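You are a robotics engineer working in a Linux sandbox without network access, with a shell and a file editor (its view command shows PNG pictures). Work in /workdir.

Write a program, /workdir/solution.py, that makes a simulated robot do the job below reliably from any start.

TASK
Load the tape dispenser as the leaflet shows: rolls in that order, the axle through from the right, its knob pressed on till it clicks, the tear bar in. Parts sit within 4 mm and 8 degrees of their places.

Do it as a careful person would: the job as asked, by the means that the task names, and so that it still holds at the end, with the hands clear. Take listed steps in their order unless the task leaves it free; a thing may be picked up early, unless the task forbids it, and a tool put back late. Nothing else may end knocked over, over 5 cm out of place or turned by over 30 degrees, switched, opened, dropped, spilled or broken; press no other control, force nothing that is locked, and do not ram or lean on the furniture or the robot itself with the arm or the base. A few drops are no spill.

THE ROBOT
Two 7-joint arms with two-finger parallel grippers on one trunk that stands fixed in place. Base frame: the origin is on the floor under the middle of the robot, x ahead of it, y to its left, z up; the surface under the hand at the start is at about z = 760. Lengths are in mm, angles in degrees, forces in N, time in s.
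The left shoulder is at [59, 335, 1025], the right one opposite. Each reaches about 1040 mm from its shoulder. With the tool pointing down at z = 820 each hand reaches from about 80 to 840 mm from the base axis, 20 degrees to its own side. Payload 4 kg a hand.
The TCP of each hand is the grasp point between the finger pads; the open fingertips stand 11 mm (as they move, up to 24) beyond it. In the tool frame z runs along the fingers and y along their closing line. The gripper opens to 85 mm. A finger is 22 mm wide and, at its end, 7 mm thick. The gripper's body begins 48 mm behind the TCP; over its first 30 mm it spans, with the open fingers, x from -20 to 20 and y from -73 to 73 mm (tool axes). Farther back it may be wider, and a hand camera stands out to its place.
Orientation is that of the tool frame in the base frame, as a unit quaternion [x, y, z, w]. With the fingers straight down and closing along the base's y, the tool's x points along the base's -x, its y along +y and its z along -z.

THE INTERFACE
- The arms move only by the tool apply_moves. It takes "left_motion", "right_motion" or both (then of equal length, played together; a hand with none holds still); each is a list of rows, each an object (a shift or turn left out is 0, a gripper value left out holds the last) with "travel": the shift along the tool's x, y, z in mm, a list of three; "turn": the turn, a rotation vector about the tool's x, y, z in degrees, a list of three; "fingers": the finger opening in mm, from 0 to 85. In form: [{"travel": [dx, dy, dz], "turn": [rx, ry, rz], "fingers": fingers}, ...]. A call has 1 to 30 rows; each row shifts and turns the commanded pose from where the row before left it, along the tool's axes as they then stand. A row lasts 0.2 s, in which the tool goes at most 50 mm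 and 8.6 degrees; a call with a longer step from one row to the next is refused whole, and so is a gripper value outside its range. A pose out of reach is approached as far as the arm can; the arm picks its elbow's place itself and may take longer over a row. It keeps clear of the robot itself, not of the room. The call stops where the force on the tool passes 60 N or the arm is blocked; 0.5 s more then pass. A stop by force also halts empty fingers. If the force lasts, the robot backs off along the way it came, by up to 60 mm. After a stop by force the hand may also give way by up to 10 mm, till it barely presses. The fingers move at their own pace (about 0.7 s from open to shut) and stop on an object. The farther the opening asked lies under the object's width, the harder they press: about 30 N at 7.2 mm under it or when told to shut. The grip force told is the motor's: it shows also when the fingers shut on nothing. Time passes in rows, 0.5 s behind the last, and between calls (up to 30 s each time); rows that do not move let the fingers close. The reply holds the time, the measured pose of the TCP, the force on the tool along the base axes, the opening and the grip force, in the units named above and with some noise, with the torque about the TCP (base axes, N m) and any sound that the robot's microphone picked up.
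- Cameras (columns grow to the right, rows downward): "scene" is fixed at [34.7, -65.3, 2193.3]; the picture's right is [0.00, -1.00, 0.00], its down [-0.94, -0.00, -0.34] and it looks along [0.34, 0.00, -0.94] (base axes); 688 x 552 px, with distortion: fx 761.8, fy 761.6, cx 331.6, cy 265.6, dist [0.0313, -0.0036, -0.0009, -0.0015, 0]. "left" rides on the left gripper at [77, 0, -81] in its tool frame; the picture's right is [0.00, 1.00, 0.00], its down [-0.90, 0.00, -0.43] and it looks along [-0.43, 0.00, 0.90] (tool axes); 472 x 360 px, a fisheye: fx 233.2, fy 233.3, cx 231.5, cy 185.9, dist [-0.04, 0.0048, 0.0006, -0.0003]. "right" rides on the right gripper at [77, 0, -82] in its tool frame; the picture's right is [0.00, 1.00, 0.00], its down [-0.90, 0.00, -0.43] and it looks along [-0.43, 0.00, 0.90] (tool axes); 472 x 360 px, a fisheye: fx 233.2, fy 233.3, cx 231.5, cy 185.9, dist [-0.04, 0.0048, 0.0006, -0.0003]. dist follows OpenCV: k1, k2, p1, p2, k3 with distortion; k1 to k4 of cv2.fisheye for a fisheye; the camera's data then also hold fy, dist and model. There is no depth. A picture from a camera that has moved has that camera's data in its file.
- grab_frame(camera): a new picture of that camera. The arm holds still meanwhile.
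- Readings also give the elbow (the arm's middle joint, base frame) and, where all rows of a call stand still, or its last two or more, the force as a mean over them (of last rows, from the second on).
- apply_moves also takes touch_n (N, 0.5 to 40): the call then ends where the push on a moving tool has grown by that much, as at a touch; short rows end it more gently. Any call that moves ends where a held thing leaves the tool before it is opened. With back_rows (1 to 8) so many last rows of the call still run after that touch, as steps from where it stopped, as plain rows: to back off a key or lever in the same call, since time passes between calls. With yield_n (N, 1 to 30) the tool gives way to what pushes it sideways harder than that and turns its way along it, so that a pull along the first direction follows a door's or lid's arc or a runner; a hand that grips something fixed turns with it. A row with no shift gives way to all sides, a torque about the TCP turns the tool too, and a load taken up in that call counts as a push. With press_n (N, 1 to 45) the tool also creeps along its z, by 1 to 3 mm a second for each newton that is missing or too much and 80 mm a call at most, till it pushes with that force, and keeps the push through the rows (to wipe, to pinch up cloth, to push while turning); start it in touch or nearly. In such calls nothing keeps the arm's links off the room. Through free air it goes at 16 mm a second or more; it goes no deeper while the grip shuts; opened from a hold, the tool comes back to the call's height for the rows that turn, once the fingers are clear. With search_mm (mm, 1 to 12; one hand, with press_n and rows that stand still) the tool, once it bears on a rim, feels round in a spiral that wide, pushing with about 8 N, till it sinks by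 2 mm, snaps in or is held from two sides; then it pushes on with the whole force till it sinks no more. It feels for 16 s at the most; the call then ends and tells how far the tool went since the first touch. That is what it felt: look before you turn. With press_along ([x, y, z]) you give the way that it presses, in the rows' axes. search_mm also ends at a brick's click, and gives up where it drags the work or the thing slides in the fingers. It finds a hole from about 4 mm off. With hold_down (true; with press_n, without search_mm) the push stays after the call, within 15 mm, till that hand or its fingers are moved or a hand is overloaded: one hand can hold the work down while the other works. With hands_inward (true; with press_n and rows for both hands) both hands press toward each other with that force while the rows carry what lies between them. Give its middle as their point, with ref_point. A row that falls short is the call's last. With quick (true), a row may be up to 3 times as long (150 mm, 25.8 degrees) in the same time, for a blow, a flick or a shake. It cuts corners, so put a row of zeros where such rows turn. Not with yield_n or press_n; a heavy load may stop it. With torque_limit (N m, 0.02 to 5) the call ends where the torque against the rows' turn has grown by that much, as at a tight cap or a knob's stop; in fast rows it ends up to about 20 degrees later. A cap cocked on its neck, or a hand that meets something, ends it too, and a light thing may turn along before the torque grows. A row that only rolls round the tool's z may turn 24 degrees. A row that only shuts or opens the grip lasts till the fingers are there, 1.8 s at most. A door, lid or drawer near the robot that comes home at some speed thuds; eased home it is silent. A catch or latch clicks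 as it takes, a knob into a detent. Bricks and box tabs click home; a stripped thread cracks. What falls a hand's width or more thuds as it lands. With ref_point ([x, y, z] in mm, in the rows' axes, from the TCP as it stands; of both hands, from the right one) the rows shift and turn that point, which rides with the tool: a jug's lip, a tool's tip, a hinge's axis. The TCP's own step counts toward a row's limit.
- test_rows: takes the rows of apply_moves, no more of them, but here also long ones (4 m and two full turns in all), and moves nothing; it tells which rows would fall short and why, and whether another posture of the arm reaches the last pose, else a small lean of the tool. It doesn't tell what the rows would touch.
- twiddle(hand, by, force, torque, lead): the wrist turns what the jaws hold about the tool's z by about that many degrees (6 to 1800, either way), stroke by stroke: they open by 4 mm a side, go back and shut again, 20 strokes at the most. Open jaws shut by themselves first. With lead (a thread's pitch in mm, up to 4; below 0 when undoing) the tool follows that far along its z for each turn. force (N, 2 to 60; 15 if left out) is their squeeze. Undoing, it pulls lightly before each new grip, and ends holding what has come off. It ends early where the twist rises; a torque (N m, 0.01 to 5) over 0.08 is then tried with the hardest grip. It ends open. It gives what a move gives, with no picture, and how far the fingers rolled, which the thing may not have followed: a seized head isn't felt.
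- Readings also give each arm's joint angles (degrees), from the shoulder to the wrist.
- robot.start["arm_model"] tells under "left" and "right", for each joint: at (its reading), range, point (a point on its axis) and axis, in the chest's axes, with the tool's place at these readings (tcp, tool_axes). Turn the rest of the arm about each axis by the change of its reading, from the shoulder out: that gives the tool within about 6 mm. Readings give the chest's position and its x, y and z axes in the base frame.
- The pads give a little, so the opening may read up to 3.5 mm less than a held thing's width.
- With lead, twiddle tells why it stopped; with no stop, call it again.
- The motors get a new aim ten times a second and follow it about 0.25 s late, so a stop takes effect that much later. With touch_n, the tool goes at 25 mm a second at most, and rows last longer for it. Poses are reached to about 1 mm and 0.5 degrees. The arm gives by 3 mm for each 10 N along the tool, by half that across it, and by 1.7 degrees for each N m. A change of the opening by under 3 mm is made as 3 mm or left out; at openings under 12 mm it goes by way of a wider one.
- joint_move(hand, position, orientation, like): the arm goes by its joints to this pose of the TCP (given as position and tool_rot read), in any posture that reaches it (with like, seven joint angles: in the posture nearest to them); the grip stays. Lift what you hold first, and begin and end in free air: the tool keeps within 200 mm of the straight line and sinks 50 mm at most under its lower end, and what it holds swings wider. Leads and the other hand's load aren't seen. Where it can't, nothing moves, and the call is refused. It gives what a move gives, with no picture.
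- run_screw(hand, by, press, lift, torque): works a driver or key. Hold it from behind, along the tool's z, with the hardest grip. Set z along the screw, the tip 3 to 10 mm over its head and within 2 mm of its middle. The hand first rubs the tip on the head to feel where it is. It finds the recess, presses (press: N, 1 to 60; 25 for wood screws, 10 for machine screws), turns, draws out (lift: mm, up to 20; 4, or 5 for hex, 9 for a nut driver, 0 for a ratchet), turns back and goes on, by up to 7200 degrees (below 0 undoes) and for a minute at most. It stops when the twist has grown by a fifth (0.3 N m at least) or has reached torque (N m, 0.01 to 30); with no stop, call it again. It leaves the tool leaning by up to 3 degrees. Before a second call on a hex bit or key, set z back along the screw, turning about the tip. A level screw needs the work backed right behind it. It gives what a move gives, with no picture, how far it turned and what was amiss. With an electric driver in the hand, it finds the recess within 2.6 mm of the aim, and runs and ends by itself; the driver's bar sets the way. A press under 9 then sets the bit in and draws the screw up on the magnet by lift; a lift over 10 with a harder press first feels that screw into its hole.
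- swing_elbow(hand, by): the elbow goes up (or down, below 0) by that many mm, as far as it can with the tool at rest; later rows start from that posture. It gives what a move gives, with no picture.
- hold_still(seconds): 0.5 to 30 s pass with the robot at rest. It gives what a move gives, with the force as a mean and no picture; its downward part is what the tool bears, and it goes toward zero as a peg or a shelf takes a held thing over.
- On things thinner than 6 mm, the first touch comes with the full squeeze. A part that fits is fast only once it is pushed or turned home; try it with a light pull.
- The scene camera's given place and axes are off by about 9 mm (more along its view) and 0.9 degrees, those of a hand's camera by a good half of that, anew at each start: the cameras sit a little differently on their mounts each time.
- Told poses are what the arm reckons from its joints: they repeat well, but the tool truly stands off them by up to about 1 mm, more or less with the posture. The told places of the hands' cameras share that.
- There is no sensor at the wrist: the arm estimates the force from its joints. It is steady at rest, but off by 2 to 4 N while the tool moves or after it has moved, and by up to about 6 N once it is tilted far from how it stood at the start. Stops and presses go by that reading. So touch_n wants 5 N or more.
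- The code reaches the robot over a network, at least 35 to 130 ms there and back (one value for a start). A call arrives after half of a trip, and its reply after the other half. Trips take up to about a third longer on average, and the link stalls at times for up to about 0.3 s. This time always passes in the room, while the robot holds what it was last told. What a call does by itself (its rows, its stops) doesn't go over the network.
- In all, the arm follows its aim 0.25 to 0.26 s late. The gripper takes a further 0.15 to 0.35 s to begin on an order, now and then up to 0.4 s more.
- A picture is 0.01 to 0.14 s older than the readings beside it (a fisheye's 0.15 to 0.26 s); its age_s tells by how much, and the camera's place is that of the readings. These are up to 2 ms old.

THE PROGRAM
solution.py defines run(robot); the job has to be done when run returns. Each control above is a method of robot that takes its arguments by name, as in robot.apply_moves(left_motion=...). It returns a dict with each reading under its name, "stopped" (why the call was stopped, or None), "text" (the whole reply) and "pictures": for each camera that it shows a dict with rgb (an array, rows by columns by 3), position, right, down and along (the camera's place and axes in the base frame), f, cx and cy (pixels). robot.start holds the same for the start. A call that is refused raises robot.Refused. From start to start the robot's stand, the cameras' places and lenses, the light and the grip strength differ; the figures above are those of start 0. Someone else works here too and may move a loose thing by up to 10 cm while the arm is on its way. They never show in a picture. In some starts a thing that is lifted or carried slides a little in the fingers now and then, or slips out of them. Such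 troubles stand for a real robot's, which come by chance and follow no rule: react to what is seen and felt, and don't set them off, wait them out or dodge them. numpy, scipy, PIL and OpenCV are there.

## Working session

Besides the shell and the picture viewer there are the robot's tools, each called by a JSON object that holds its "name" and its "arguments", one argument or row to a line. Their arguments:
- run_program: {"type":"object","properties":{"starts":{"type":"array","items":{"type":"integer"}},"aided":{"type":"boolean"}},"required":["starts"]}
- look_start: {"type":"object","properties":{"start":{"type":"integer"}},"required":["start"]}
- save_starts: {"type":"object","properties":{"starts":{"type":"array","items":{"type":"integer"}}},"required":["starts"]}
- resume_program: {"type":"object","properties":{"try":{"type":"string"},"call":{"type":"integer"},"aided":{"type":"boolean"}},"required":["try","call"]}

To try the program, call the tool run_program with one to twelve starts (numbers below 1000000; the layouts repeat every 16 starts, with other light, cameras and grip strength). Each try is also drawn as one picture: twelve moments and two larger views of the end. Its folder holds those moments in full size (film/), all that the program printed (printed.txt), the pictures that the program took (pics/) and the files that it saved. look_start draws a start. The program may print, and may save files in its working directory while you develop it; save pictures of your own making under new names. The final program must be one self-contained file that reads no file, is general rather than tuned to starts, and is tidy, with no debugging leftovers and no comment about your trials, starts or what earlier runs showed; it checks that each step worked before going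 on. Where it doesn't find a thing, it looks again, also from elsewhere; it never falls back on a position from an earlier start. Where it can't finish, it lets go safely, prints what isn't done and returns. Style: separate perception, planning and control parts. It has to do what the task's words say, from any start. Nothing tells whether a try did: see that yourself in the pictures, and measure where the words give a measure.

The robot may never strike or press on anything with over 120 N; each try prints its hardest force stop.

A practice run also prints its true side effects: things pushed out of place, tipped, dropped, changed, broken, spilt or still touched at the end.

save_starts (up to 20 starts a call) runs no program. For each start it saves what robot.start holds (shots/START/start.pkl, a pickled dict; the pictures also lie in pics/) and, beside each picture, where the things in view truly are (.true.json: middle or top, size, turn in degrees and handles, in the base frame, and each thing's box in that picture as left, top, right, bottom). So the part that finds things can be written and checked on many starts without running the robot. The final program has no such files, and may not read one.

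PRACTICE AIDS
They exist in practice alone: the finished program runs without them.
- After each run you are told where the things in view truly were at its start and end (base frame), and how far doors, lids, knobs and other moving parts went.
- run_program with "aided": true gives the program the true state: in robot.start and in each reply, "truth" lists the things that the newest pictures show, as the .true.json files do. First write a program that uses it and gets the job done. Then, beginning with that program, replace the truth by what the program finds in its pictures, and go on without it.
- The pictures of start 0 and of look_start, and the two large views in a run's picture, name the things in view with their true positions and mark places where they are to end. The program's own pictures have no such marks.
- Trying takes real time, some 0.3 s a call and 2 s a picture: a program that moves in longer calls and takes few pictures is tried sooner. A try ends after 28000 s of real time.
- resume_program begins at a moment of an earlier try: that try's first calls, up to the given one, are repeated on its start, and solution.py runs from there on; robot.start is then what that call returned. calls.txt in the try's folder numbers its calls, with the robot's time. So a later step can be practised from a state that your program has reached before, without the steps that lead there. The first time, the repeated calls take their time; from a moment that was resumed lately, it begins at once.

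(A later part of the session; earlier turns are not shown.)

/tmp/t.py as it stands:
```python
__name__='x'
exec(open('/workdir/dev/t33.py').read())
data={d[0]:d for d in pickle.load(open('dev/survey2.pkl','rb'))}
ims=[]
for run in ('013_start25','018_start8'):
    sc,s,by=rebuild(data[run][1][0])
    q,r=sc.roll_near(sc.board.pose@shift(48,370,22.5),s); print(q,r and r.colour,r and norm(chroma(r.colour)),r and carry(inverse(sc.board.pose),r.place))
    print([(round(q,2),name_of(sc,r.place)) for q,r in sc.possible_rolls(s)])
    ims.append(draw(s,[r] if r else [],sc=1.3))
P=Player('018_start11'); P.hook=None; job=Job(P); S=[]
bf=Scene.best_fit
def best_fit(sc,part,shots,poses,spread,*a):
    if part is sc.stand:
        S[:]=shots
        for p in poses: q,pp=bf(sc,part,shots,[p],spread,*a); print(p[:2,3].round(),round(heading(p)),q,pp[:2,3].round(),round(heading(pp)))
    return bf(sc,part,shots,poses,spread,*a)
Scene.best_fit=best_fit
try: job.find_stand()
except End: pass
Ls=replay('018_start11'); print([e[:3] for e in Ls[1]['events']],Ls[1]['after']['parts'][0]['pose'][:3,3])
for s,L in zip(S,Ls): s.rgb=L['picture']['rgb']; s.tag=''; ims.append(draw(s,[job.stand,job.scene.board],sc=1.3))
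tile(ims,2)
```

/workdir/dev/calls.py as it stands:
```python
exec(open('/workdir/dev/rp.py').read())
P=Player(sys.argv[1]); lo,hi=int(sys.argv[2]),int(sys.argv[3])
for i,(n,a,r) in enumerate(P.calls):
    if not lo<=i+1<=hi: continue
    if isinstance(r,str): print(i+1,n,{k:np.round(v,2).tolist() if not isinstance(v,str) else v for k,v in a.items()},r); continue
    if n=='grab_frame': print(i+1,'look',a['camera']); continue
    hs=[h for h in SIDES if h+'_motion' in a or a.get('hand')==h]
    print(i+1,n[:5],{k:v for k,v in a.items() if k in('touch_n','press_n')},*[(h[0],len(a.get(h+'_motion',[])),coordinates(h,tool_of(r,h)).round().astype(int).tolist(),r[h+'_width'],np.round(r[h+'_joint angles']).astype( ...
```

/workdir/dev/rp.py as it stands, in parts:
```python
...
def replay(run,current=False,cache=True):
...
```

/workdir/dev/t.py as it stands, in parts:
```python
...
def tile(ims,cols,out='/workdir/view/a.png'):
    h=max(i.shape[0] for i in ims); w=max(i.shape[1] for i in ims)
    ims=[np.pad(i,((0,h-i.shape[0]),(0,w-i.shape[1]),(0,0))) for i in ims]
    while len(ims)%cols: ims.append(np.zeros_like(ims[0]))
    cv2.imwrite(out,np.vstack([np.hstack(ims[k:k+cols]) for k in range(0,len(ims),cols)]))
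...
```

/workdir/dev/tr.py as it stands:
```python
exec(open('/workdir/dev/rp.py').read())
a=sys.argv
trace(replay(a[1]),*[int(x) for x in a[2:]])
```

{"name": "run_program", "arguments": {
  "starts": [40,41,42,43,44,45,46,47,48,49,50,51]
}}

```text
start 40: the program ran to its end; ended at 401 s after 200 calls; force stops 0; side effects: none; picture: runs/027_start40/film.png
truly, at the start (base frame, mm): teal tape roll middle [723.0, 44.0, 794.0], turned 0.0 degrees; yellow tape roll middle [613.0, -52.0, 794.0], turned 0.0 degrees; purple tape roll middle [613.0, -4.0, 794.0], turned 0.0 degrees; red tape roll middle [613.0, 92.0, 794.0], turned 0.0 degrees; green tape roll middle [723.0, -4.0, 794.0], turned 0.0 degrees; orange tape roll middle [613.0, 44.0, 794.0], turned 0.0 degrees; blue tape roll middle [723.0, 92.0, 794.0], turned 0.0 degrees; wooden axle middle [613.0, -491.0, 796.0], turned 0.0 degrees; tear bar middle [600.0, -250.0, 783.0], turned -90.0 degrees; red axle knob middle [614.0, -110.0, 785.0], turned 180.0 degrees; black tape roll middle [614.0, 140.0, 794.0], turned 0.0 degrees; tape project board middle [675.0, -230.0, 776.0], turned -90.0 degrees; tape stand middle [707.0, -210.0, 799.0], turned -90.0 degrees; pink tape roll middle [724.0, 140.0, 794.0], turned 0.0 degrees
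truly, at the end (base frame, mm): teal tape roll middle [723.0, -147.0, 808.0], turned 179.0 degrees; yellow tape roll middle [723.0, -167.0, 808.0], turned 179.0 degrees; purple tape roll middle [721.0, -189.0, 808.0], turned -180.0 degrees; red tape roll middle [723.0, -210.0, 808.0], turned 179.0 degrees; green tape roll middle [722.0, -230.0, 808.0], turned 179.0 degrees; orange tape roll middle [719.0, -252.0, 808.0], turned -1.0 degrees; blue tape roll middle [722.0, -273.0, 808.0], turned -1.0 degrees; wooden axle middle [721.0, -216.0, 807.0], turned 179.0 degrees; tear bar middle [676.0, -209.0, 811.0], turned -91.0 degrees; red axle knob middle [722.0, -102.0, 807.0], turned 179.0 degrees
roll 7: stopped in row 11 (right hand): the held thing left the tool; the commanded pose is now the measured one
The dispenser is loaded.

start 41: the program ran to its end; ended at 302 s after 170 calls; force stops 0; side effects: none; picture: runs/027_start41/film.png
truly, at the start (base frame, mm): teal tape roll middle [623.0, 94.0, 794.0], turned 0.0 degrees; yellow tape roll middle [513.0, -2.0, 794.0], turned 0.0 degrees; purple tape roll middle [513.0, 46.0, 794.0], turned 0.0 degrees; red tape roll middle [514.0, 142.0, 794.0], turned 0.0 degrees; green tape roll middle [623.0, 46.0, 794.0], turned 0.0 degrees; orange tape roll middle [513.0, 94.0, 794.0], turned 0.0 degrees; blue tape roll middle [624.0, 142.0, 794.0], turned 0.0 degrees; wooden axle middle [513.0, -441.0, 796.0], turned 0.0 degrees; tear bar middle [500.0, -200.0, 783.0], turned -90.0 degrees; red axle knob middle [514.0, -60.0, 785.0], turned 180.0 degrees; tape stand middle [607.0, -160.0, 799.0], turned -90.0 degrees; tape project board middle [575.0, -180.0, 776.0], turned -90.0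 degrees; black tape roll middle [514.0, 190.0, 794.0], turned 0.0 degrees; pink tape roll middle [624.0, 190.0, 794.0], turned 0.0 degrees; green marker middle [775.0, -190.0, 789.0], turned -179.0 degrees; cap of the green marker middle [776.0, -241.0, 790.0], turned -179.0 degrees
truly, at the end (base frame, mm): teal tape roll middle [621.0, -96.0, 808.0], turned 0.0 degrees; yellow tape roll middle [620.0, -117.0, 808.0], turned 0.0 degrees; purple tape roll middle [618.0, -138.0, 808.0], turned 0.0 degrees; red tape roll middle [618.0, -158.0, 807.0], turned 0.0 degrees; green tape roll middle [619.0, -179.0, 808.0], turned 0.0 degrees; orange tape roll middle [619.0, -200.0, 808.0], turned 0.0 degrees; blue tape roll middle [621.0, -221.0, 808.0], turned 180.0 degrees; wooden axle middle [620.0, -165.0, 807.0], turned 0.0 degrees; tear bar middle [574.0, -158.0, 811.0], turned -90.0 degrees; red axle knob middle [621.0, -51.0, 807.0], turned 180.0 degrees; black tape roll middle [514.0, 190.0, 794.0], turned 0.0 degrees
The dispenser is loaded.

start 42: the program ran to its end; ended at 312 s after 169 calls; force stops 0; side effects: none; picture: runs/027_start42/film.png
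truly, at the start (base frame, mm): teal tape roll middle [724.0, 194.0, 794.0], turned 0.0 degrees; yellow tape roll middle [613.0, 98.0, 794.0], turned 0.0 degrees; purple tape roll middle [614.0, 146.0, 794.0], turned 0.0 degrees; red tape roll middle [614.0, 242.0, 794.0], turned 0.0 degrees; green tape roll middle [724.0, 146.0, 794.0], turned 0.0 degrees; orange tape roll middle [614.0, 194.0, 794.0], turned 0.0 degrees; blue tape roll middle [724.0, 242.0, 794.0], turned 0.0 degrees; wooden axle middle [613.0, -341.0, 796.0], turned 0.0 degrees; tear bar middle [600.0, -100.0, 783.0], turned -90.0 degrees; red axle knob middle [614.0, 40.0, 785.0], turned 180.0 degrees; black tape roll middle [614.0, 290.0, 794.0], turned 0.0 degrees; pink tape roll middle [724.0, 290.0, 794.0], turned 0.0 degrees; tape project board middle [675.0, -80.0, 776.0], turned -90.0 degrees; tape stand middle [707.0, -60.0, 799.0], turned -90.0 degrees; tape dispenser leaflet middle [882.0, 300.0, 893.0], turned -90.0 degrees
truly, at the end (base frame, mm): teal tape roll middle [722.0, 2.0, 807.0], turned 0.0 degrees; yellow tape roll middle [722.0, -18.0, 807.0], turned -1.0 degrees; purple tape roll middle [719.0, -39.0, 808.0], turned 1.0 degrees; red tape roll middle [719.0, -60.0, 808.0], turned 1.0 degrees; green tape roll middle [719.0, -81.0, 808.0], turned 0.0 degrees; orange tape roll middle [721.0, -101.0, 808.0], turned 1.0 degrees; blue tape roll middle [722.0, -123.0, 807.0], turned 0.0 degrees; wooden axle middle [721.0, -66.0, 807.0], turned 0.0 degrees; tear bar middle [675.0, -59.0, 811.0], turned -90.0 degrees; red axle knob middle [720.0, 48.0, 807.0], turned 180.0 degrees; black tape roll middle [614.0, 290.0, 794.0], turned 0.0 degrees; pink tape roll middle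 [724.0, 290.0, 794.0], turned 0.0 degrees
The dispenser is loaded.

start 43: the program ran to its end; ended at 370 s after 201 calls; force stops 0; side effects: none; picture: runs/027_start43/film.png
truly, at the start (base frame, mm): teal tape roll middle [723.0, 94.0, 794.0], turned 0.0 degrees; yellow tape roll middle [613.0, -2.0, 794.0], turned 0.0 degrees; purple tape roll middle [613.0, 46.0, 794.0], turned 0.0 degrees; red tape roll middle [614.0, 142.0, 794.0], turned 0.0 degrees; green tape roll middle [723.0, 46.0, 794.0], turned 0.0 degrees; orange tape roll middle [613.0, 94.0, 794.0], turned 0.0 degrees; blue tape roll middle [724.0, 142.0, 794.0], turned 0.0 degrees; wooden axle middle [613.0, -441.0, 796.0], turned 0.0 degrees; tear bar middle [600.0, -200.0, 783.0], turned -90.0 degrees; red axle knob middle [614.0, -60.0, 785.0], turned 180.0 degrees; black tape roll middle [614.0, 190.0, 794.0], turned 0.0 degrees; pink tape roll middle [724.0, 190.0, 794.0], turned 0.0 degrees; tape project board middle [675.0, -180.0, 776.0], turned -90.0 degrees; tape stand middle [707.0, -160.0, 799.0], turned -90.0 degrees
truly, at the end (base frame, mm): teal tape roll middle [721.0, -98.0, 808.0], turned 1.0 degrees; yellow tape roll middle [719.0, -119.0, 807.0], turned -1.0 degrees; purple tape roll middle [719.0, -140.0, 807.0], turned 0.0 degrees; red tape roll middle [722.0, -160.0, 808.0], turned -179.0 degrees; green tape roll middle [720.0, -181.0, 808.0], turned -180.0 degrees; orange tape roll middle [723.0, -203.0, 807.0], turned -180.0 degrees; blue tape roll middle [723.0, -223.0, 808.0], turned -180.0 degrees; wooden axle middle [721.0, -167.0, 807.0], turned 0.0 degrees; tear bar middle [675.0, -160.0, 811.0], turned -90.0 degrees;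 red axle knob middle [720.0, -53.0, 807.0], turned -180.0 degrees; black tape roll middle [614.0, 190.0, 794.0], turned 0.0 degrees
the tear bar: stopped in row 4 (right hand): the held thing left the tool; the commanded pose is now the measured one
The dispenser is loaded.

start 44: the program ran to its end; ended at 322 s after 169 calls; force stops 0; side effects: none; picture: runs/027_start44/film.png
truly, at the start (base frame, mm): teal tape roll middle [623.0, 94.0, 794.0], turned 0.0 degrees; yellow tape roll middle [513.0, -2.0, 794.0], turned 0.0 degrees; purple tape roll middle [513.0, 46.0, 794.0], turned 0.0 degrees; red tape roll middle [513.0, 142.0, 794.0], turned 0.0 degrees; green tape roll middle [623.0, 46.0, 794.0], turned 0.0 degrees; orange tape roll middle [513.0, 94.0, 794.0], turned 0.0 degrees; blue tape roll middle [623.0, 142.0, 794.0], turned 0.0 degrees; wooden axle middle [513.0, -440.0, 796.0], turned 0.0 degrees; tear bar middle [500.0, -200.0, 783.0], turned -90.0 degrees; red axle knob middle [514.0, -60.0, 785.0], turned 180.0 degrees; black tape roll middle [513.0, 190.0, 794.0], turned 0.0 degrees; pink tape roll middle [623.0, 190.0, 794.0], turned 0.0 degrees; tape dispenser leaflet middle [782.0, 200.0, 893.0], turned -90.0 degrees; tape stand middle [607.0, -160.0, 799.0], turned -90.0 degrees; tape project board middle [575.0, -180.0, 776.0], turned -90.0 degrees
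truly, at the end (base frame, mm): teal tape roll middle [619.0, -97.0, 808.0], turned 0.0 degrees; yellow tape roll middle [620.0, -118.0, 808.0], turned -1.0 degrees; purple tape roll middle [618.0, -139.0, 807.0], turned 0.0 degrees; red tape roll middle [622.0, -159.0, 808.0], turned 180.0 degrees; green tape roll middle [618.0, -181.0, 808.0], turned -1.0 degrees; orange tape roll middle [618.0, -201.0, 808.0], turned 0.0 degrees; blue tape roll middle [621.0, -222.0, 808.0], turned 179.0 degrees; wooden axle middle [620.0, -165.0, 807.0], turned 180.0 degrees; tear bar middle [574.0, -158.0, 811.0], turned -90.0 degrees; red axle knob middle [621.0, -52.0, 807.0], turned 180.0 degrees; black tape roll middle [513.0, 190.0, 794.0], turned 0.0 degrees
The dispenser is loaded.

start 45: the program ran to its end; ended at 316 s after 171 calls; force stops 0; side effects: none; picture: runs/027_start45/film.png
truly, at the start (base frame, mm): teal tape roll middle [724.0, 194.0, 794.0], turned 0.0 degrees; yellow tape roll middle [613.0, 98.0, 794.0], turned 0.0 degrees; purple tape roll middle [614.0, 146.0, 794.0], turned 0.0 degrees; red tape roll middle [614.0, 242.0, 794.0], turned 0.0 degrees; green tape roll middle [724.0, 146.0, 794.0], turned 0.0 degrees; orange tape roll middle [614.0, 194.0, 794.0], turned 0.0 degrees; blue tape roll middle [724.0, 242.0, 794.0], turned 0.0 degrees; wooden axle middle [613.0, -341.0, 796.0], turned 0.0 degrees; tear bar middle [600.0, -100.0, 783.0], turned -90.0 degrees; red axle knob middle [614.0, 40.0, 785.0], turned 180.0 degrees; black tape roll middle [614.0, 290.0, 794.0], turned 0.0 degrees; pink tape roll middle [724.0, 290.0, 794.0], turned 0.0 degrees; tape project board middle [675.0, -80.0, 776.0],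 turned -90.0 degrees; tape stand middle [707.0, -60.0, 799.0], turned -90.0 degrees
truly, at the end (base frame, mm): teal tape roll middle [721.0, 2.0, 808.0], turned 0.0 degrees; yellow tape roll middle [722.0, -18.0, 808.0], turned 0.0 degrees; purple tape roll middle [722.0, -39.0, 808.0], turned 0.0 degrees; red tape roll middle [720.0, -59.0, 808.0], turned 0.0 degrees; green tape roll middle [722.0, -81.0, 808.0], turned 0.0 degrees; orange tape roll middle [720.0, -102.0, 808.0], turned 1.0 degrees; blue tape roll middle [720.0, -124.0, 808.0], turned 0.0 degrees; wooden axle middle [720.0, -67.0, 807.0], turned -16.0 degrees; tear bar middle [675.0, -59.0, 811.0], turned -90.0 degrees; red axle knob middle [721.0, 47.0, 807.0], turned 180.0 degrees; black tape roll middle [614.0, 290.0, 794.0], turned 0.0 degrees; pink tape roll middle [724.0, 290.0, 794.0], turned 0.0 degrees
The dispenser is loaded.

start 46: the program ran to its end; ended at 950 s after 392 calls; force stops 0; side effects: none; picture: runs/027_start46/film.png
truly, at the start (base frame, mm): teal tape roll middle [723.0, 94.0, 794.0], turned 0.0 degrees; yellow tape roll middle [613.0, -2.0, 794.0], turned 0.0 degrees; purple tape roll middle [613.0, 46.0, 794.0], turned 0.0 degrees; red tape roll middle [614.0, 142.0, 794.0], turned 0.0 degrees; green tape roll middle [723.0, 46.0, 794.0], turned 0.0 degrees; orange tape roll middle [613.0, 94.0, 794.0], turned 0.0 degrees; blue tape roll middle [724.0, 142.0, 794.0], turned 0.0 degrees; wooden axle middle [613.0, -441.0, 796.0], turned 0.0 degrees; tear bar middle [600.0, -200.0, 783.0], turned -90.0 degrees; red axle knob middle [614.0, -60.0, 785.0], turned 180.0 degrees; black tape roll middle [614.0, 190.0, 794.0], turned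 0.0 degrees; tape project board middle [675.0, -180.0, 776.0], turned -90.0 degrees; tape stand middle [707.0, -160.0, 799.0], turned -90.0 degrees; pink tape roll middle [724.0, 190.0, 794.0], turned 0.0 degrees
truly, at the end (base frame, mm): teal tape roll middle [722.0, -97.0, 807.0], turned 0.0 degrees; yellow tape roll middle [719.0, -117.0, 808.0], turned -1.0 degrees; purple tape roll middle [719.0, -138.0, 807.0], turned 0.0 degrees; red tape roll middle [722.0, -159.0, 807.0], turned 180.0 degrees; green tape roll middle [719.0, -180.0, 808.0], turned -180.0 degrees; orange tape roll middle [722.0, -201.0, 808.0], turned 180.0 degrees; blue tape roll middle [721.0, -221.0, 808.0], turned -1.0 degrees; wooden axle middle [720.0, -165.0, 807.0], turned 0.0 degrees; tear bar middle [585.0, -200.0, 778.0], turned -90.0 degrees; red axle knob middle [721.0, -52.0, 807.0], turned 180.0 degrees; black tape roll middle [614.0, 190.0, 794.0], turned 0.0 degrees
roll 7: stopped in row 5 (right hand): the held thing left the tool; the commanded pose is now the measured one
roll 7: the fingers have missed the roll
roll 7: stopped in row 8 (right hand): the held thing left the tool; the commanded pose is now the measured one
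the tear bar: stopped in row 4 (right hand): the held thing left the tool; the commanded pose is now the measured one
the tear bar: the tear bar is not found
the tear bar: the fingers have missed the tear bar
the tear bar: the fingers have missed the tear bar
the tear bar: the tear bar is not where it was
the tear bar: the tear bar is not found
the tear bar: the fingers have missed the tear bar
the tear bar: the tear bar is not where it was
the tear bar: the fingers have missed the tear bar
the tear bar: the tear bar is not where it was
Not done: the tear bar, the final check, the spare rolls

start 47: the program ran to its end; ended at 308 s after 171 calls; force stops 0; side effects: none; picture: runs/027_start47/film.png
truly, at the start (base frame, mm): teal tape roll middle [723.0, 94.0, 794.0], turned 0.0 degrees; yellow tape roll middle [613.0, -2.0, 794.0], turned 0.0 degrees; purple tape roll middle [613.0, 46.0, 794.0], turned 0.0 degrees; red tape roll middle [614.0, 142.0, 794.0], turned 0.0 degrees; green tape roll middle [723.0, 46.0, 794.0], turned 0.0 degrees; orange tape roll middle [613.0, 94.0, 794.0], turned 0.0 degrees; blue tape roll middle [724.0, 142.0, 794.0], turned 0.0 degrees; wooden axle middle [613.0, -441.0, 796.0], turned 0.0 degrees; tear bar middle [600.0, -200.0, 783.0], turned -90.0 degrees; red axle knob middle [614.0, -60.0, 785.0], turned 180.0 degrees; black tape roll middle [614.0, 190.0, 794.0], turned 0.0 degrees; tape project board middle [675.0, -180.0, 776.0], turned -90.0 degrees; tape stand middle [707.0, -160.0, 799.0], turned -90.0 degrees; pink tape roll middle [724.0, 190.0, 794.0], turned 0.0 degrees
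truly, at the end (base frame, mm): teal tape roll middle [721.0, -97.0, 808.0], turned 0.0 degrees; yellow tape roll middle [718.0, -118.0, 808.0], turned 0.0 degrees; purple tape roll middle [718.0, -138.0, 807.0], turned 0.0 degrees; red tape roll middle [721.0, -159.0, 808.0], turned -180.0 degrees; green tape roll middle [719.0, -180.0, 808.0], turned -180.0 degrees; orange tape roll middle [720.0, -202.0, 808.0], turned -180.0 degrees; blue tape roll middle [719.0, -222.0, 808.0], turned -180.0 degrees; wooden axle middle [720.0, -167.0, 807.0], turned 0.0 degrees; tear bar middle [674.0, -159.0, 811.0], turned -90.0 degrees; red axle knob middle [719.0, -53.0, 807.0], turned -180.0 degrees; black tape roll middle [614.0, 190.0, 794.0], turned 0.0 degrees
The dispenser is loaded.

start 48: the program ran to its end; ended at 320 s after 174 calls; force stops 0; side effects: none; picture: runs/027_start48/film.png
truly, at the start (base frame, mm): teal tape roll middle [624.0, 144.0, 794.0], turned 0.0 degrees; yellow tape roll middle [513.0, 48.0, 794.0], turned 0.0 degrees; purple tape roll middle [513.0, 96.0, 794.0], turned 0.0 degrees; red tape roll middle [514.0, 192.0, 794.0], turned 0.0 degrees; green tape roll middle [623.0, 96.0, 794.0], turned 0.0 degrees; orange tape roll middle [514.0, 144.0, 794.0], turned 0.0 degrees; blue tape roll middle [624.0, 192.0, 794.0], turned 0.0 degrees; wooden axle middle [513.0, -391.0, 796.0], turned 0.0 degrees; tear bar middle [500.0, -150.0, 783.0], turned -90.0 degrees; red axle knob middle [514.0, -10.0, 785.0], turned 180.0 degrees; black tape roll middle [514.0, 240.0, 794.0], turned 0.0 degrees; pink tape roll middle [624.0, 240.0, 794.0], turned 0.0 degrees; tape dispenser leaflet middle [782.0, 250.0,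 893.0], turned -90.0 degrees; tape project board middle [575.0, -130.0, 776.0], turned -90.0 degrees; tape stand middle [607.0, -110.0, 799.0], turned -90.0 degrees
truly, at the end (base frame, mm): teal tape roll middle [622.0, -47.0, 808.0], turned 180.0 degrees; yellow tape roll middle [619.0, -68.0, 808.0], turned 0.0 degrees; purple tape roll middle [619.0, -89.0, 808.0], turned 1.0 degrees; red tape roll middle [620.0, -110.0, 808.0], turned 0.0 degrees; green tape roll middle [619.0, -131.0, 808.0], turned 0.0 degrees; orange tape roll middle [618.0, -153.0, 808.0], turned 0.0 degrees; blue tape roll middle [618.0, -173.0, 807.0], turned 180.0 degrees; wooden axle middle [620.0, -116.0, 807.0], turned 0.0 degrees; tear bar middle [575.0, -109.0, 811.0], turned -90.0 degrees; red axle knob middle [620.0, -3.0, 807.0], turned 180.0 degrees; black tape roll middle [514.0, 240.0, 794.0], turned 0.0 degrees; pink tape roll middle [624.0, 240.0, 794.0], turned 0.0 degrees
The dispenser is loaded.

start 49: the program ran to its end; ended at 308 s after 171 calls; force stops 0; side effects: none; picture: runs/027_start49/film.png
truly, at the start (base frame, mm): teal tape roll middle [574.0, 194.0, 794.0], turned 0.0 degrees; yellow tape roll middle [463.0, 98.0, 794.0], turned 0.0 degrees; purple tape roll middle [464.0, 146.0, 794.0], turned 0.0 degrees; red tape roll middle [464.0, 242.0, 794.0], turned 0.0 degrees; green tape roll middle [574.0, 146.0, 794.0], turned 0.0 degrees; orange tape roll middle [464.0, 194.0, 794.0], turned 0.0 degrees; blue tape roll middle [574.0, 242.0, 794.0], turned 0.0 degrees; wooden axle middle [463.0, -340.0, 796.0], turned 0.0 degrees; tear bar middle [450.0, -100.0, 783.0], turned -90.0 degrees; red axle knob middle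 [464.0, 40.0, 785.0], turned 180.0 degrees; black tape roll middle [464.0, 290.0, 794.0], turned 0.0 degrees; pink tape roll middle [574.0, 290.0, 794.0], turned 0.0 degrees; tape stand middle [557.0, -60.0, 799.0], turned -90.0 degrees; tape project board middle [525.0, -80.0, 776.0], turned -90.0 degrees; tape dispenser leaflet middle [732.0, 300.0, 893.0], turned -90.0 degrees; green marker middle [725.0, -90.0, 789.0], turned -179.0 degrees
truly, at the end (base frame, mm): teal tape roll middle [568.0, 3.0, 808.0], turned 0.0 degrees; yellow tape roll middle [571.0, -18.0, 808.0], turned 180.0 degrees; purple tape roll middle [568.0, -39.0, 807.0], turned 0.0 degrees; red tape roll middle [568.0, -60.0, 807.0], turned 0.0 degrees; green tape roll middle [571.0, -80.0, 808.0], turned 180.0 degrees; orange tape roll middle [571.0, -102.0, 808.0], turned 180.0 degrees; blue tape roll middle [568.0, -123.0, 807.0], turned 0.0 degrees; wooden axle middle [570.0, -66.0, 807.0], turned 0.0 degrees; tear bar middle [524.0, -59.0, 811.0], turned -90.0 degrees; red axle knob middle [570.0, 48.0, 807.0], turned 180.0 degrees; black tape roll middle [464.0, 290.0, 794.0], turned 0.0 degrees; pink tape roll middle [574.0, 290.0, 794.0], turned 0.0 degrees; tape dispenser leaflet middle [732.0, 300.0, 893.0], turned -90.0 degrees; striped paper tape middle [795.0, -627.0, 767.0], turned -90.0 degrees
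The dispenser is loaded.

start 50: the program ran to its end; ended at 317 s after 167 calls; force stops 0; side effects: none; picture: runs/027_start50/film.png
truly, at the start (base frame, mm): teal tape roll middle [723.0, 44.0, 794.0], turned 0.0 degrees; yellow tape roll middle [613.0, -52.0, 794.0], turned 0.0 degrees; purple tape roll middle [613.0, -4.0, 794.0], turned 0.0 degrees; red tape roll middle [613.0, 92.0, 794.0], turned 0.0 degrees; green tape roll middle [723.0, -4.0, 794.0], turned 0.0 degrees; orange tape roll middle [613.0, 44.0, 794.0], turned 0.0 degrees; blue tape roll middle [723.0, 92.0, 794.0], turned 0.0 degrees; wooden axle middle [613.0, -491.0, 796.0], turned 0.0 degrees; tear bar middle [600.0, -250.0, 783.0], turned -90.0 degrees; red axle knob middle [614.0, -110.0, 785.0], turned 180.0 degrees; tape project board middle [675.0, -230.0, 776.0], turned -90.0 degrees; tape stand middle [707.0, -210.0, 799.0], turned -90.0 degrees; black tape roll middle [614.0, 140.0, 794.0], turned 0.0 degrees
truly, at the end (base frame, mm): teal tape roll middle [722.0, -147.0, 808.0], turned 179.0 degrees; yellow tape roll middle [722.0, -168.0, 808.0], turned 180.0 degrees; purple tape roll middle [721.0, -188.0, 808.0], turned 180.0 degrees; red tape roll middle [721.0, -209.0, 808.0], turned 180.0 degrees; green tape roll middle [721.0, -231.0, 808.0], turned 180.0 degrees; orange tape roll middle [722.0, -251.0, 807.0], turned 180.0 degrees; blue tape roll middle [719.0, -272.0, 808.0], turned 179.0 degrees; wooden axle middle [720.0, -216.0, 807.0], turned 0.0 degrees; tear bar middle [674.0, -209.0, 811.0], turned -90.0 degrees; red axle knob middle [721.0, -102.0, 807.0], turned 180.0 degrees
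The dispenser is loaded.

start 51: the program ran to its end; ended at 308 s after 168 calls; force stops 0; side effects: none; picture: runs/027_start51/film.png
truly, at the start (base frame, mm): teal tape roll middle [623.0, 94.0, 794.0], turned 0.0 degrees; yellow tape roll middle [513.0, -2.0, 794.0], turned 0.0 degrees; purple tape roll middle [513.0, 46.0, 794.0], turned 0.0 degrees; red tape roll middle [514.0, 142.0, 794.0], turned 0.0 degrees; green tape roll middle [623.0, 46.0, 794.0], turned 0.0 degrees; orange tape roll middle [513.0, 94.0, 794.0], turned 0.0 degrees; blue tape roll middle [624.0, 142.0, 794.0], turned 0.0 degrees; wooden axle middle [513.0, -441.0, 796.0], turned 0.0 degrees; tear bar middle [500.0, -200.0, 783.0], turned -90.0 degrees; red axle knob middle [514.0, -60.0, 785.0], turned 180.0 degrees; black tape roll middle [514.0, 190.0, 794.0], turned 0.0 degrees; pink tape roll middle [624.0, 190.0, 794.0], turned 0.0 degrees; tape stand middle [607.0, -160.0, 799.0], turned -90.0 degrees; tape project board middle [575.0, -180.0, 776.0], turned -90.0 degrees; tape dispenser leaflet middle [782.0, 200.0, 893.0], turned -90.0 degrees; cap of the green marker middle [776.0, -241.0, 790.0], turned -179.0 degrees
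truly, at the end (base frame, mm): teal tape roll middle [619.0, -97.0, 808.0], turned 0.0 degrees; yellow tape roll middle [621.0, -119.0, 808.0], turned 0.0 degrees; purple tape roll middle [620.0, -139.0, 808.0], turned -180.0 degrees; red tape roll middle [619.0, -160.0, 808.0], turned 0.0 degrees; green tape roll middle [621.0, -181.0, 808.0], turned 180.0 degrees; orange tape roll middle [618.0, -202.0, 808.0], turned 179.0 degrees; blue tape roll middle [621.0, -223.0, 808.0], turned 179.0 degrees; wooden axle middle [620.0, -166.0, 807.0], turned 0.0 degrees; tear bar middle [574.0, -159.0, 811.0], turned -90.0 degrees; red axle knob middle [621.0, -53.0, 807.0], turned 180.0 degrees; black tape roll middle [514.0, 190.0, 794.0], turned 0.0 degrees
The dispenser is loaded.
```

```bash
cd /workdir; timeout 570 python3 dev/tr.py 027_start46 > runs/027_start46/trace.txt 2>&1; grep -E "insert_bar" runs/027_start46/trace.txt | sed -E 's/\| (roll|knob|axle)[^|]*//g; s/<pick<pick<fetch<insert_bar//; s/<pick<fetch<insert_bar//; s/tear bar/bar/g' | cut -c1-210 | grep -v "| $" | awk 'NR<=48'
```

```text
56 #200 404s r aim_at | bar 0.77 [-1.9, 0.4, 0.7] | #202 8  r:d[-0.1, 0.0, -0.3] F[1, 0, 1] | #204  stopped in row 4 (right hand): the held thing left the tool; r:d[-54.8, -31.3, 29.9] F[2, 0, 1] | "ng left the
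57 #206 413s r view_board<recover | bar 0.18 [668, -158, 812] | bar 0.28 [561, 35, 795]
58 #208 420s r view_board<recover | bar 0.15 [672, -158, 814] | bar 0.29 [583, -166, 790]
59 #210 432s r view_board<recover | bar 0.00  | bar 0.26 [561, -155, 792]
60 #213 441s l view_board<recover | bar 0.00  | bar 0.25 [562, -143, 796]
61 #216 459s r view_board<recover | bar 0.00  | bar 0.30 [562, -364, 795]
62 #219 467s l view_board<recover | bar 0.00  | bar 0.25 [560, -25, 791]
63 #222 483s r view_board<recover | bar 0.06 [686, -158, 824] | bar 0.27 [820, 55, 783]
64 #224 488s r view_board<recover | bar 0.06 [666, -156, 822] | bar 0.13 [836, -145, 797]
65 #226 494s r view_board<recover | bar 0.00  | bar 0.20 [853, -376, 784]
66 #229 505s l view_board<recover | bar 0.00  | bar 0.14 [776, 117, 771]
67 #232 514s r view_board<recover | bar 0.00  | bar 0.20 [701, -354, 776]
68 #235 524s l view_board<recover | bar 0.00  | bar 0.16 [844, -53, 780] | "the bar: the bar is not found"
69 #238 534s r view_board<recover | bar 0.15 [667, -158, 811] | bar 0.67 [585, -201, 776]
72 #244 547s r examine<recover | bar 0.53 [-4.0, 1.0, 3.2, 0.1, -3.0, 0.0] | bar 0.53 [-4.1, 1.2, 3.3, 0.0, -3.0, -0.0]
73 #247 556s l aim_at | bar 0.55 [3.4, 1.6, -2.1, -0.6, 11.8, -0.1]
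74 #249 559s l aim_at | bar 0.64 [-0.6, -0.0, 0.3, -0.1, 1.5, 0.2] | #251 8  l:d[0.6, -0.4, 2.5] F[-4, 0, 4] | "the bar: the fingers have missed the bar"
75 #254 566s l aim_at | bar 0.61 [2.6, -3.1, 0.1, 0.1, -0.4, 0.9] | #256 8  l:d[-0.4, -1.2, 2.5] F[-3, 1, 4] | "the bar: the fingers have missed the bar"
76 #259 572s l aim_at | bar 0.00  | "the bar: the bar is not where it was"
77 #262 581s r view_board<recover | bar 0.16 [668, -162, 811] | bar 0.55 [585, -202, 774]
78 #264 586s r view_board<recover | bar 0.12 [673, -159, 814] | bar 0.25 [565, 80, 798]
79 #266 591s r view_board<recover | bar 0.00  | bar 0.57 [584, -197, 770]
80 #269 600s l view_board<recover | bar 0.00  | bar 0.25 [563, 105, 795]
81 #272 609s r view_board<recover | bar 0.00  | bar 0.40 [564, -281, 798]
82 #275 618s l view_board<recover | bar 0.00  | bar 0.24 [563, 7, 795]
83 #278 627s r view_board<recover | bar 0.05 [690, -158, 825] | bar 0.16 [700, -391, 775]
84 #280 632s r view_board<recover | bar 0.06 [667, -158, 822] | bar 0.26 [728, 69, 783]
85 #282 638s r view_board<recover | bar 0.00  | bar 0.14 [849, -359, 782]
86 #285 649s l view_board<recover | bar 0.00  | bar 0.21 [726, 85, 775]
87 #288 660s r view_board<recover | bar 0.00  | bar 0.18 [700, -356, 777]
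88 #291 670s l view_board<recover | bar 0.00  | bar 0.28 [728, 114, 780]
91 #298 686s r examine<recover | bar 0.00 [-5.6, -3.0, 4.2, 0.4, -39.3, -0.4] | bar 0.00 [-6.5, -3.0, 4.8, 0.7, -52.4, -0.2] | "the bar: the bar is not found"
92 #300 690s r view_board<recover | bar 0.14 [669, -159, 812] | bar 0.23 [561, -447, 802]
93 #302 694s r view_board<recover | bar 0.14 [693, -156, 827] | bar 0.26 [561, 134, 795]
94 #304 700s r view_board<recover | bar 0.00  | bar 0.25 [563, -156, 801]
95 #307 710s l view_board<recover | bar 0.15 [684, -155, 823] | bar 0.53 [585, -205, 772]
96 #310 719s r view_board<recover | bar 0.00  | bar 0.25 [560, -362, 795]
97 #313 727s l view_board<recover | bar 0.00  | bar 0.25 [560, -26, 793]
98 #316 736s r view_board<recover | bar 0.45 [666, -159, 822] | bar 0.13 [700, -364, 774]
99 #318 741s r view_board<recover | bar 0.21 [665, -158, 822] | bar 0.23 [727, 71, 783]
100 #320 747s r view_board<recover | bar 0.00  | bar 0.15 [853, -378, 784]
101 #323 758s l view_board<recover | bar 0.33 [679, -159, 818] | bar 0.18 [781, 200, 797]
102 #326 768s r view_board<recover | bar 0.00  | bar 0.22 [701, -355, 777]
103 #329 778s l view_board<recover | bar 0.00  | bar 0.16 [793, 62, 780]
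106 #336 795s r examine<recover | bar 0.63 [-7.6, 4.2, 1.8, 0.7, -24.8, -0.7] | bar 0.63 [-8.1, 4.5, 1.9, 0.5, -24.5, -1.0]
107 #339 804s l aim_at | bar 0.42 [2.7, -1.4, -0.2, -0.4, -7.1, -0.0] | #341 8 stopped in row 8 (left hand): the force on the tool changed  l:d[-0.5, 0.0, 3.6] F[1, 0, 3] | "the bar: the fingers have missed the
108 #344 814s l aim_at | bar 0.39 [2.2, 1.9, -0.9, -0.4, -6.5, 0.3] | "the bar: the bar is not where it was"
109 #347 823s r view_board<recover | bar 0.18 [697, -161, 829] | bar 0.64 [585, -201, 775]
```

```bash
cd /workdir; sed -n '/^def bar_shape/,$p' src/b_shapes.py
```

```text
def bar_shape():
    x, y, z = BAR_THICKNESS / 2, BAR_LENGTH / 2, BAR_HEIGHT / 2
    return [box((-x, x), (-y, y), (-z, z), METAL)]


def bar_top(length):
    return [plate((BAR_THICKNESS, length), BAR_HEIGHT / 2, METAL)]


def rack_shape():
    """The slotted block that the tear bar stands in, in the bar's frame."""
    return [box((-9, 9), (-49, 49), (-BAR_HEIGHT / 2, -3), None)]


def table_shape():
    """In the board's frame: the board and the table under it."""
    across, along = np.divide(BOARD_SIZE, 2)
    return [box((-across, across), (-along, along), (-50, 0), None),
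            box((-across - 100, across + 250), (-along - 200, along + 200), (-50, -BOARD_THICKNESS), None)]


def leaflet_shape():
    """The sheet and the room behind it. Its origin is on its foot, under its picture from above."""
    return [box((0, 270), (-85, 335), (-250, 0), None)]


def fingertip(opening):
    """How far the fingertips stand beyond the TCP."""
    return float(np.interp(opening, (0, 28, 45, 60, 85), (24.3, 24, 22, 19, 10.7)))


def gripper_shape(opening):
    """In the tool frame: both pads with their lighter flanks, and roughly what else hides the view."""
    tip, half = fingertip(opening), PAD_WIDTH / 2
    heel = tip - PAD_LENGTH
    shape = [box((-40, 40), (-45, 45), (-120, -60), None)]
    for side in (-1, 1):
        face, liner, back = side * (opening / 2 + np.array([0, 1.3, 6.2]))
        flank = [(liner, heel), (back, heel), (back, tip - 0.6), (liner, tip - 0.6)]
        shape += [box((-half, half), (face, liner), (heel, tip - 0.3), BLACK),
                  Prism(flank, 0, half + 0.2, half + 0.21, GREY),
                  box((-8, 8), (liner, back + side * 8), (heel - 8, tip - 5), None),
                  box((-20, 19), (face + side * 2, back + side * 42), (-80, heel - 6), None)]
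    return shape
```

```bash
cd /workdir; cat > dev/t62.py <<'E'
exec(open('/workdir/dev/rp.py').read())
Ls=replay('027_start46')
ims=[]
for i in (57,70,71,72,74,76):
    L=Ls[i]; im=L['picture']['rgb']; ims.append(cv2.resize(im,None,fx=1.3,fy=1.3,interpolation=cv2.INTER_CUBIC))
tile(ims,3)
E
python3 dev/t62.py; python3 dev/calls.py 027_start46 245 258 | cut -c1-170; cat dev/t.py
```

```text
245 apply {} ('r', 8, [420, -540, 1000, 0, 0, 0, 250], 0.0, [-44, 19, -18, 94, 6, 68, 94]) 
246 apply {} ('l', 20, [537, -255, 840, 0, -39, 0, 269], 32.8, [86, 73, 64, 56, -32, 51, -139]) 
247 look left
248 apply {} ('l', 7, [551, -253, 847, 0, -27, 0, 270], 32.8, [75, 71, 58, 42, -34, 65, -135]) 
249 look left
250 apply {} ('l', 1, [559, -254, 834, 0, -26, 0, 270], 32.8, [72, 72, 57, 40, -35, 66, -135]) 
251 apply {'touch_n': 8} ('l', 8, [577, -254, 800, 0, -26, 0, 270], 32.8, [70, 76, 56, 37, -35, 64, -136]) 
252 apply {} ('l', 4, [553, -254, 848, 0, -26, 0, 270], 32.8, [74, 71, 58, 40, -35, 66, -135]) 
253 apply {} ('l', 8, [552, -143, 847, 0, -26, 0, 270], 32.8, [78, 60, 56, 72, -36, 49, -119]) 
254 look left
255 apply {} ('l', 1, [560, -148, 832, 1, -26, 0, 271], 32.8, [77, 63, 56, 69, -36, 50, -121]) 
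256 apply {'touch_n': 8} ('l', 9, [576, -148, 799, 1, -26, 0, 271], 32.8, [74, 66, 54, 67, -38, 47, -120]) 
257 apply {} ('l', 4, [553, -148, 845, 1, -26, 0, 271], 32.8, [78, 62, 56, 70, -35, 51, -121]) 
258 apply {} ('l', 6, [553, -124, 846, 1, -26, 0, 271], 32.8, [78, 60, 57, 75, -36, 47, -118]) 
import sys,pickle,time,glob,os
for f in sorted(glob.glob('/workdir/src/[a-z]_*.py')): exec(compile(open(f).read(),f,'exec'))
np.set_printoptions(precision=2, suppress=True, linewidth=170)
def load(run):
    log=pickle.load(open(f'/workdir/runs/{run}/log.pkl','rb'))
    mounts={}; shots=[]
    for d in log:
        h=list(d['pictures'])[0]
        if h=='scene': shots.append(None); continue
        if h not in mounts: mounts[h]=mount_of(d,h)
        s=mk(d,h,mounts[h]); shots.append(s)
    return log,shots,mounts
def mk(d,h,mount):
    tool=pose_of(d[h+'_position'],Rotation.from_quat(d[h+'_tool_rot']).as_matrix())
    s=Shot(d['pictures'][h],mount,tool,d[h+'_width']); s.rgb=d['pictures'][h]['rgb']; s.tag=d.get('tag',''); s.hand=h; s.truth={t['name']:t for t in d.get('truth',[])}; s.opening=d[h+'_width']
    return s
def draw(shot,things,others=(),sc=2,crop=None,gam=0.75,label=''):
    im=(255*(cv2.resize(shot.rgb[:,:,::-1],None,fx=sc,fy=sc,interpolation=cv2.INTER_CUBIC)/255.)**gam).astype(np.uint8).copy()
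    allp=[]
    for th in things:
        tr=Outline(th,shot,others)
        if not len(tr.points): continue
        a=tr.confirmed(); allp.append(tr.pixels)
        for p,v in zip(tr.pixels,a):
            q=((p+0.5)*sc-0.5)*16
            cv2.circle(im,(int(q[0]),int(q[1])),16,(0,255,0) if v>0.5 else (0,255,255) if v>0.2 else (0,0,255),-1,cv2.LINE_AA,4)
    if crop is not None and allp:
        c=np.vstack(allp); c=(c.min(0)+c.max(0))/2*sc; w,h=crop
        x=int(np.clip(c[0]-w/2,0,im.shape[1]-w)); y=int(np.clip(c[1]-h/2,0,im.shape[0]-h)); im=im[y:y+h,x:x+w].copy()
    cv2.putText(im,label or shot.tag,(4,16),0,0.5,(255,255,0),1)
    return im
def tile(ims,cols,out='/workdir/view/a.png'):
    h=max(i.shape[0] for i in ims); w=max(i.shape[1] for i in ims)
    ims=[np.pad(i,((0,h-i.shape[0]),(0,w-i.shape[1]),(0,0))) for i in ims]
    while len(ims)%cols: ims.append(np.zeros_like(ims[0]))
    cv2.imwrite(out,np.vstack([np.hstack(ims[k:k+cols]) for k in range(0,len(ims),cols)]))
def tool_of(d,h): return pose_of(d[h+'_position'],Rotation.from_quat(d[h+'_tool_rot']).as_matrix())
def mount_of(d,h):
    m=camera_mount(d['pictures'][h],tool_of(d,h)); m.told=m.pose.copy(); return m
def calib(stand,S,m):
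    pads=[(s.gripper,s) for s in S]; tries=[]
    for z in (0,-12,12,-24,24):
        m.pose=m.told@shift(z=z); fit({m:(10,10,8,0,0,1)},pads[:2]); tries.append((np.mean([support(*v) for v in pads]),m.pose))
        if tries[-1][0]>0.55: break
    m.pose=max(tries,key=lambda t:t[0])[1]
    fit({stand:(10,10,8,0,0,5)},[(stand,s) for s in S])
    for k in range(2): fit({m:(3,3,3,1,1,1),stand:(5,5,5,0,0,3)},[(stand,s) for s in S]+pads,search=False)
def ready(run):
    """load a logged run and calibrate both cameras"""
    log,shots,mounts=load(run); c=[s for s in shots if s and 'tape stand' in s.truth][0].truth['tape stand']['centre']; stands={}
    for h in mounts:
        S=[s for s in shots[:6] if s and s.hand==h] if run.startswith('011') else [s for s in shots if s and s.hand==h and s.opening>80][:2]+[s for s in shots if s and s.hand==h and 'placed' in s.tag][:2]
        stands[h]=Thing('stand',stand_shape(),upright((c[0],c[1],771.5))); calib(stands[h],S,mounts[h])
    return log,shots,mounts,stands
def rect(s,pose,xs,ys,res):
    a,b=np.meshgrid(np.arange(*xs,res),np.arange(*ys,res),indexing='ij')
    uv=s.project(carry(pose,np.stack([a,b,0*a],-1))).astype(np.float32)
    return cv2.remap(s.rgb,uv[...,0],uv[...,1],cv2.INTER_CUBIC)[:,:,::-1]
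```

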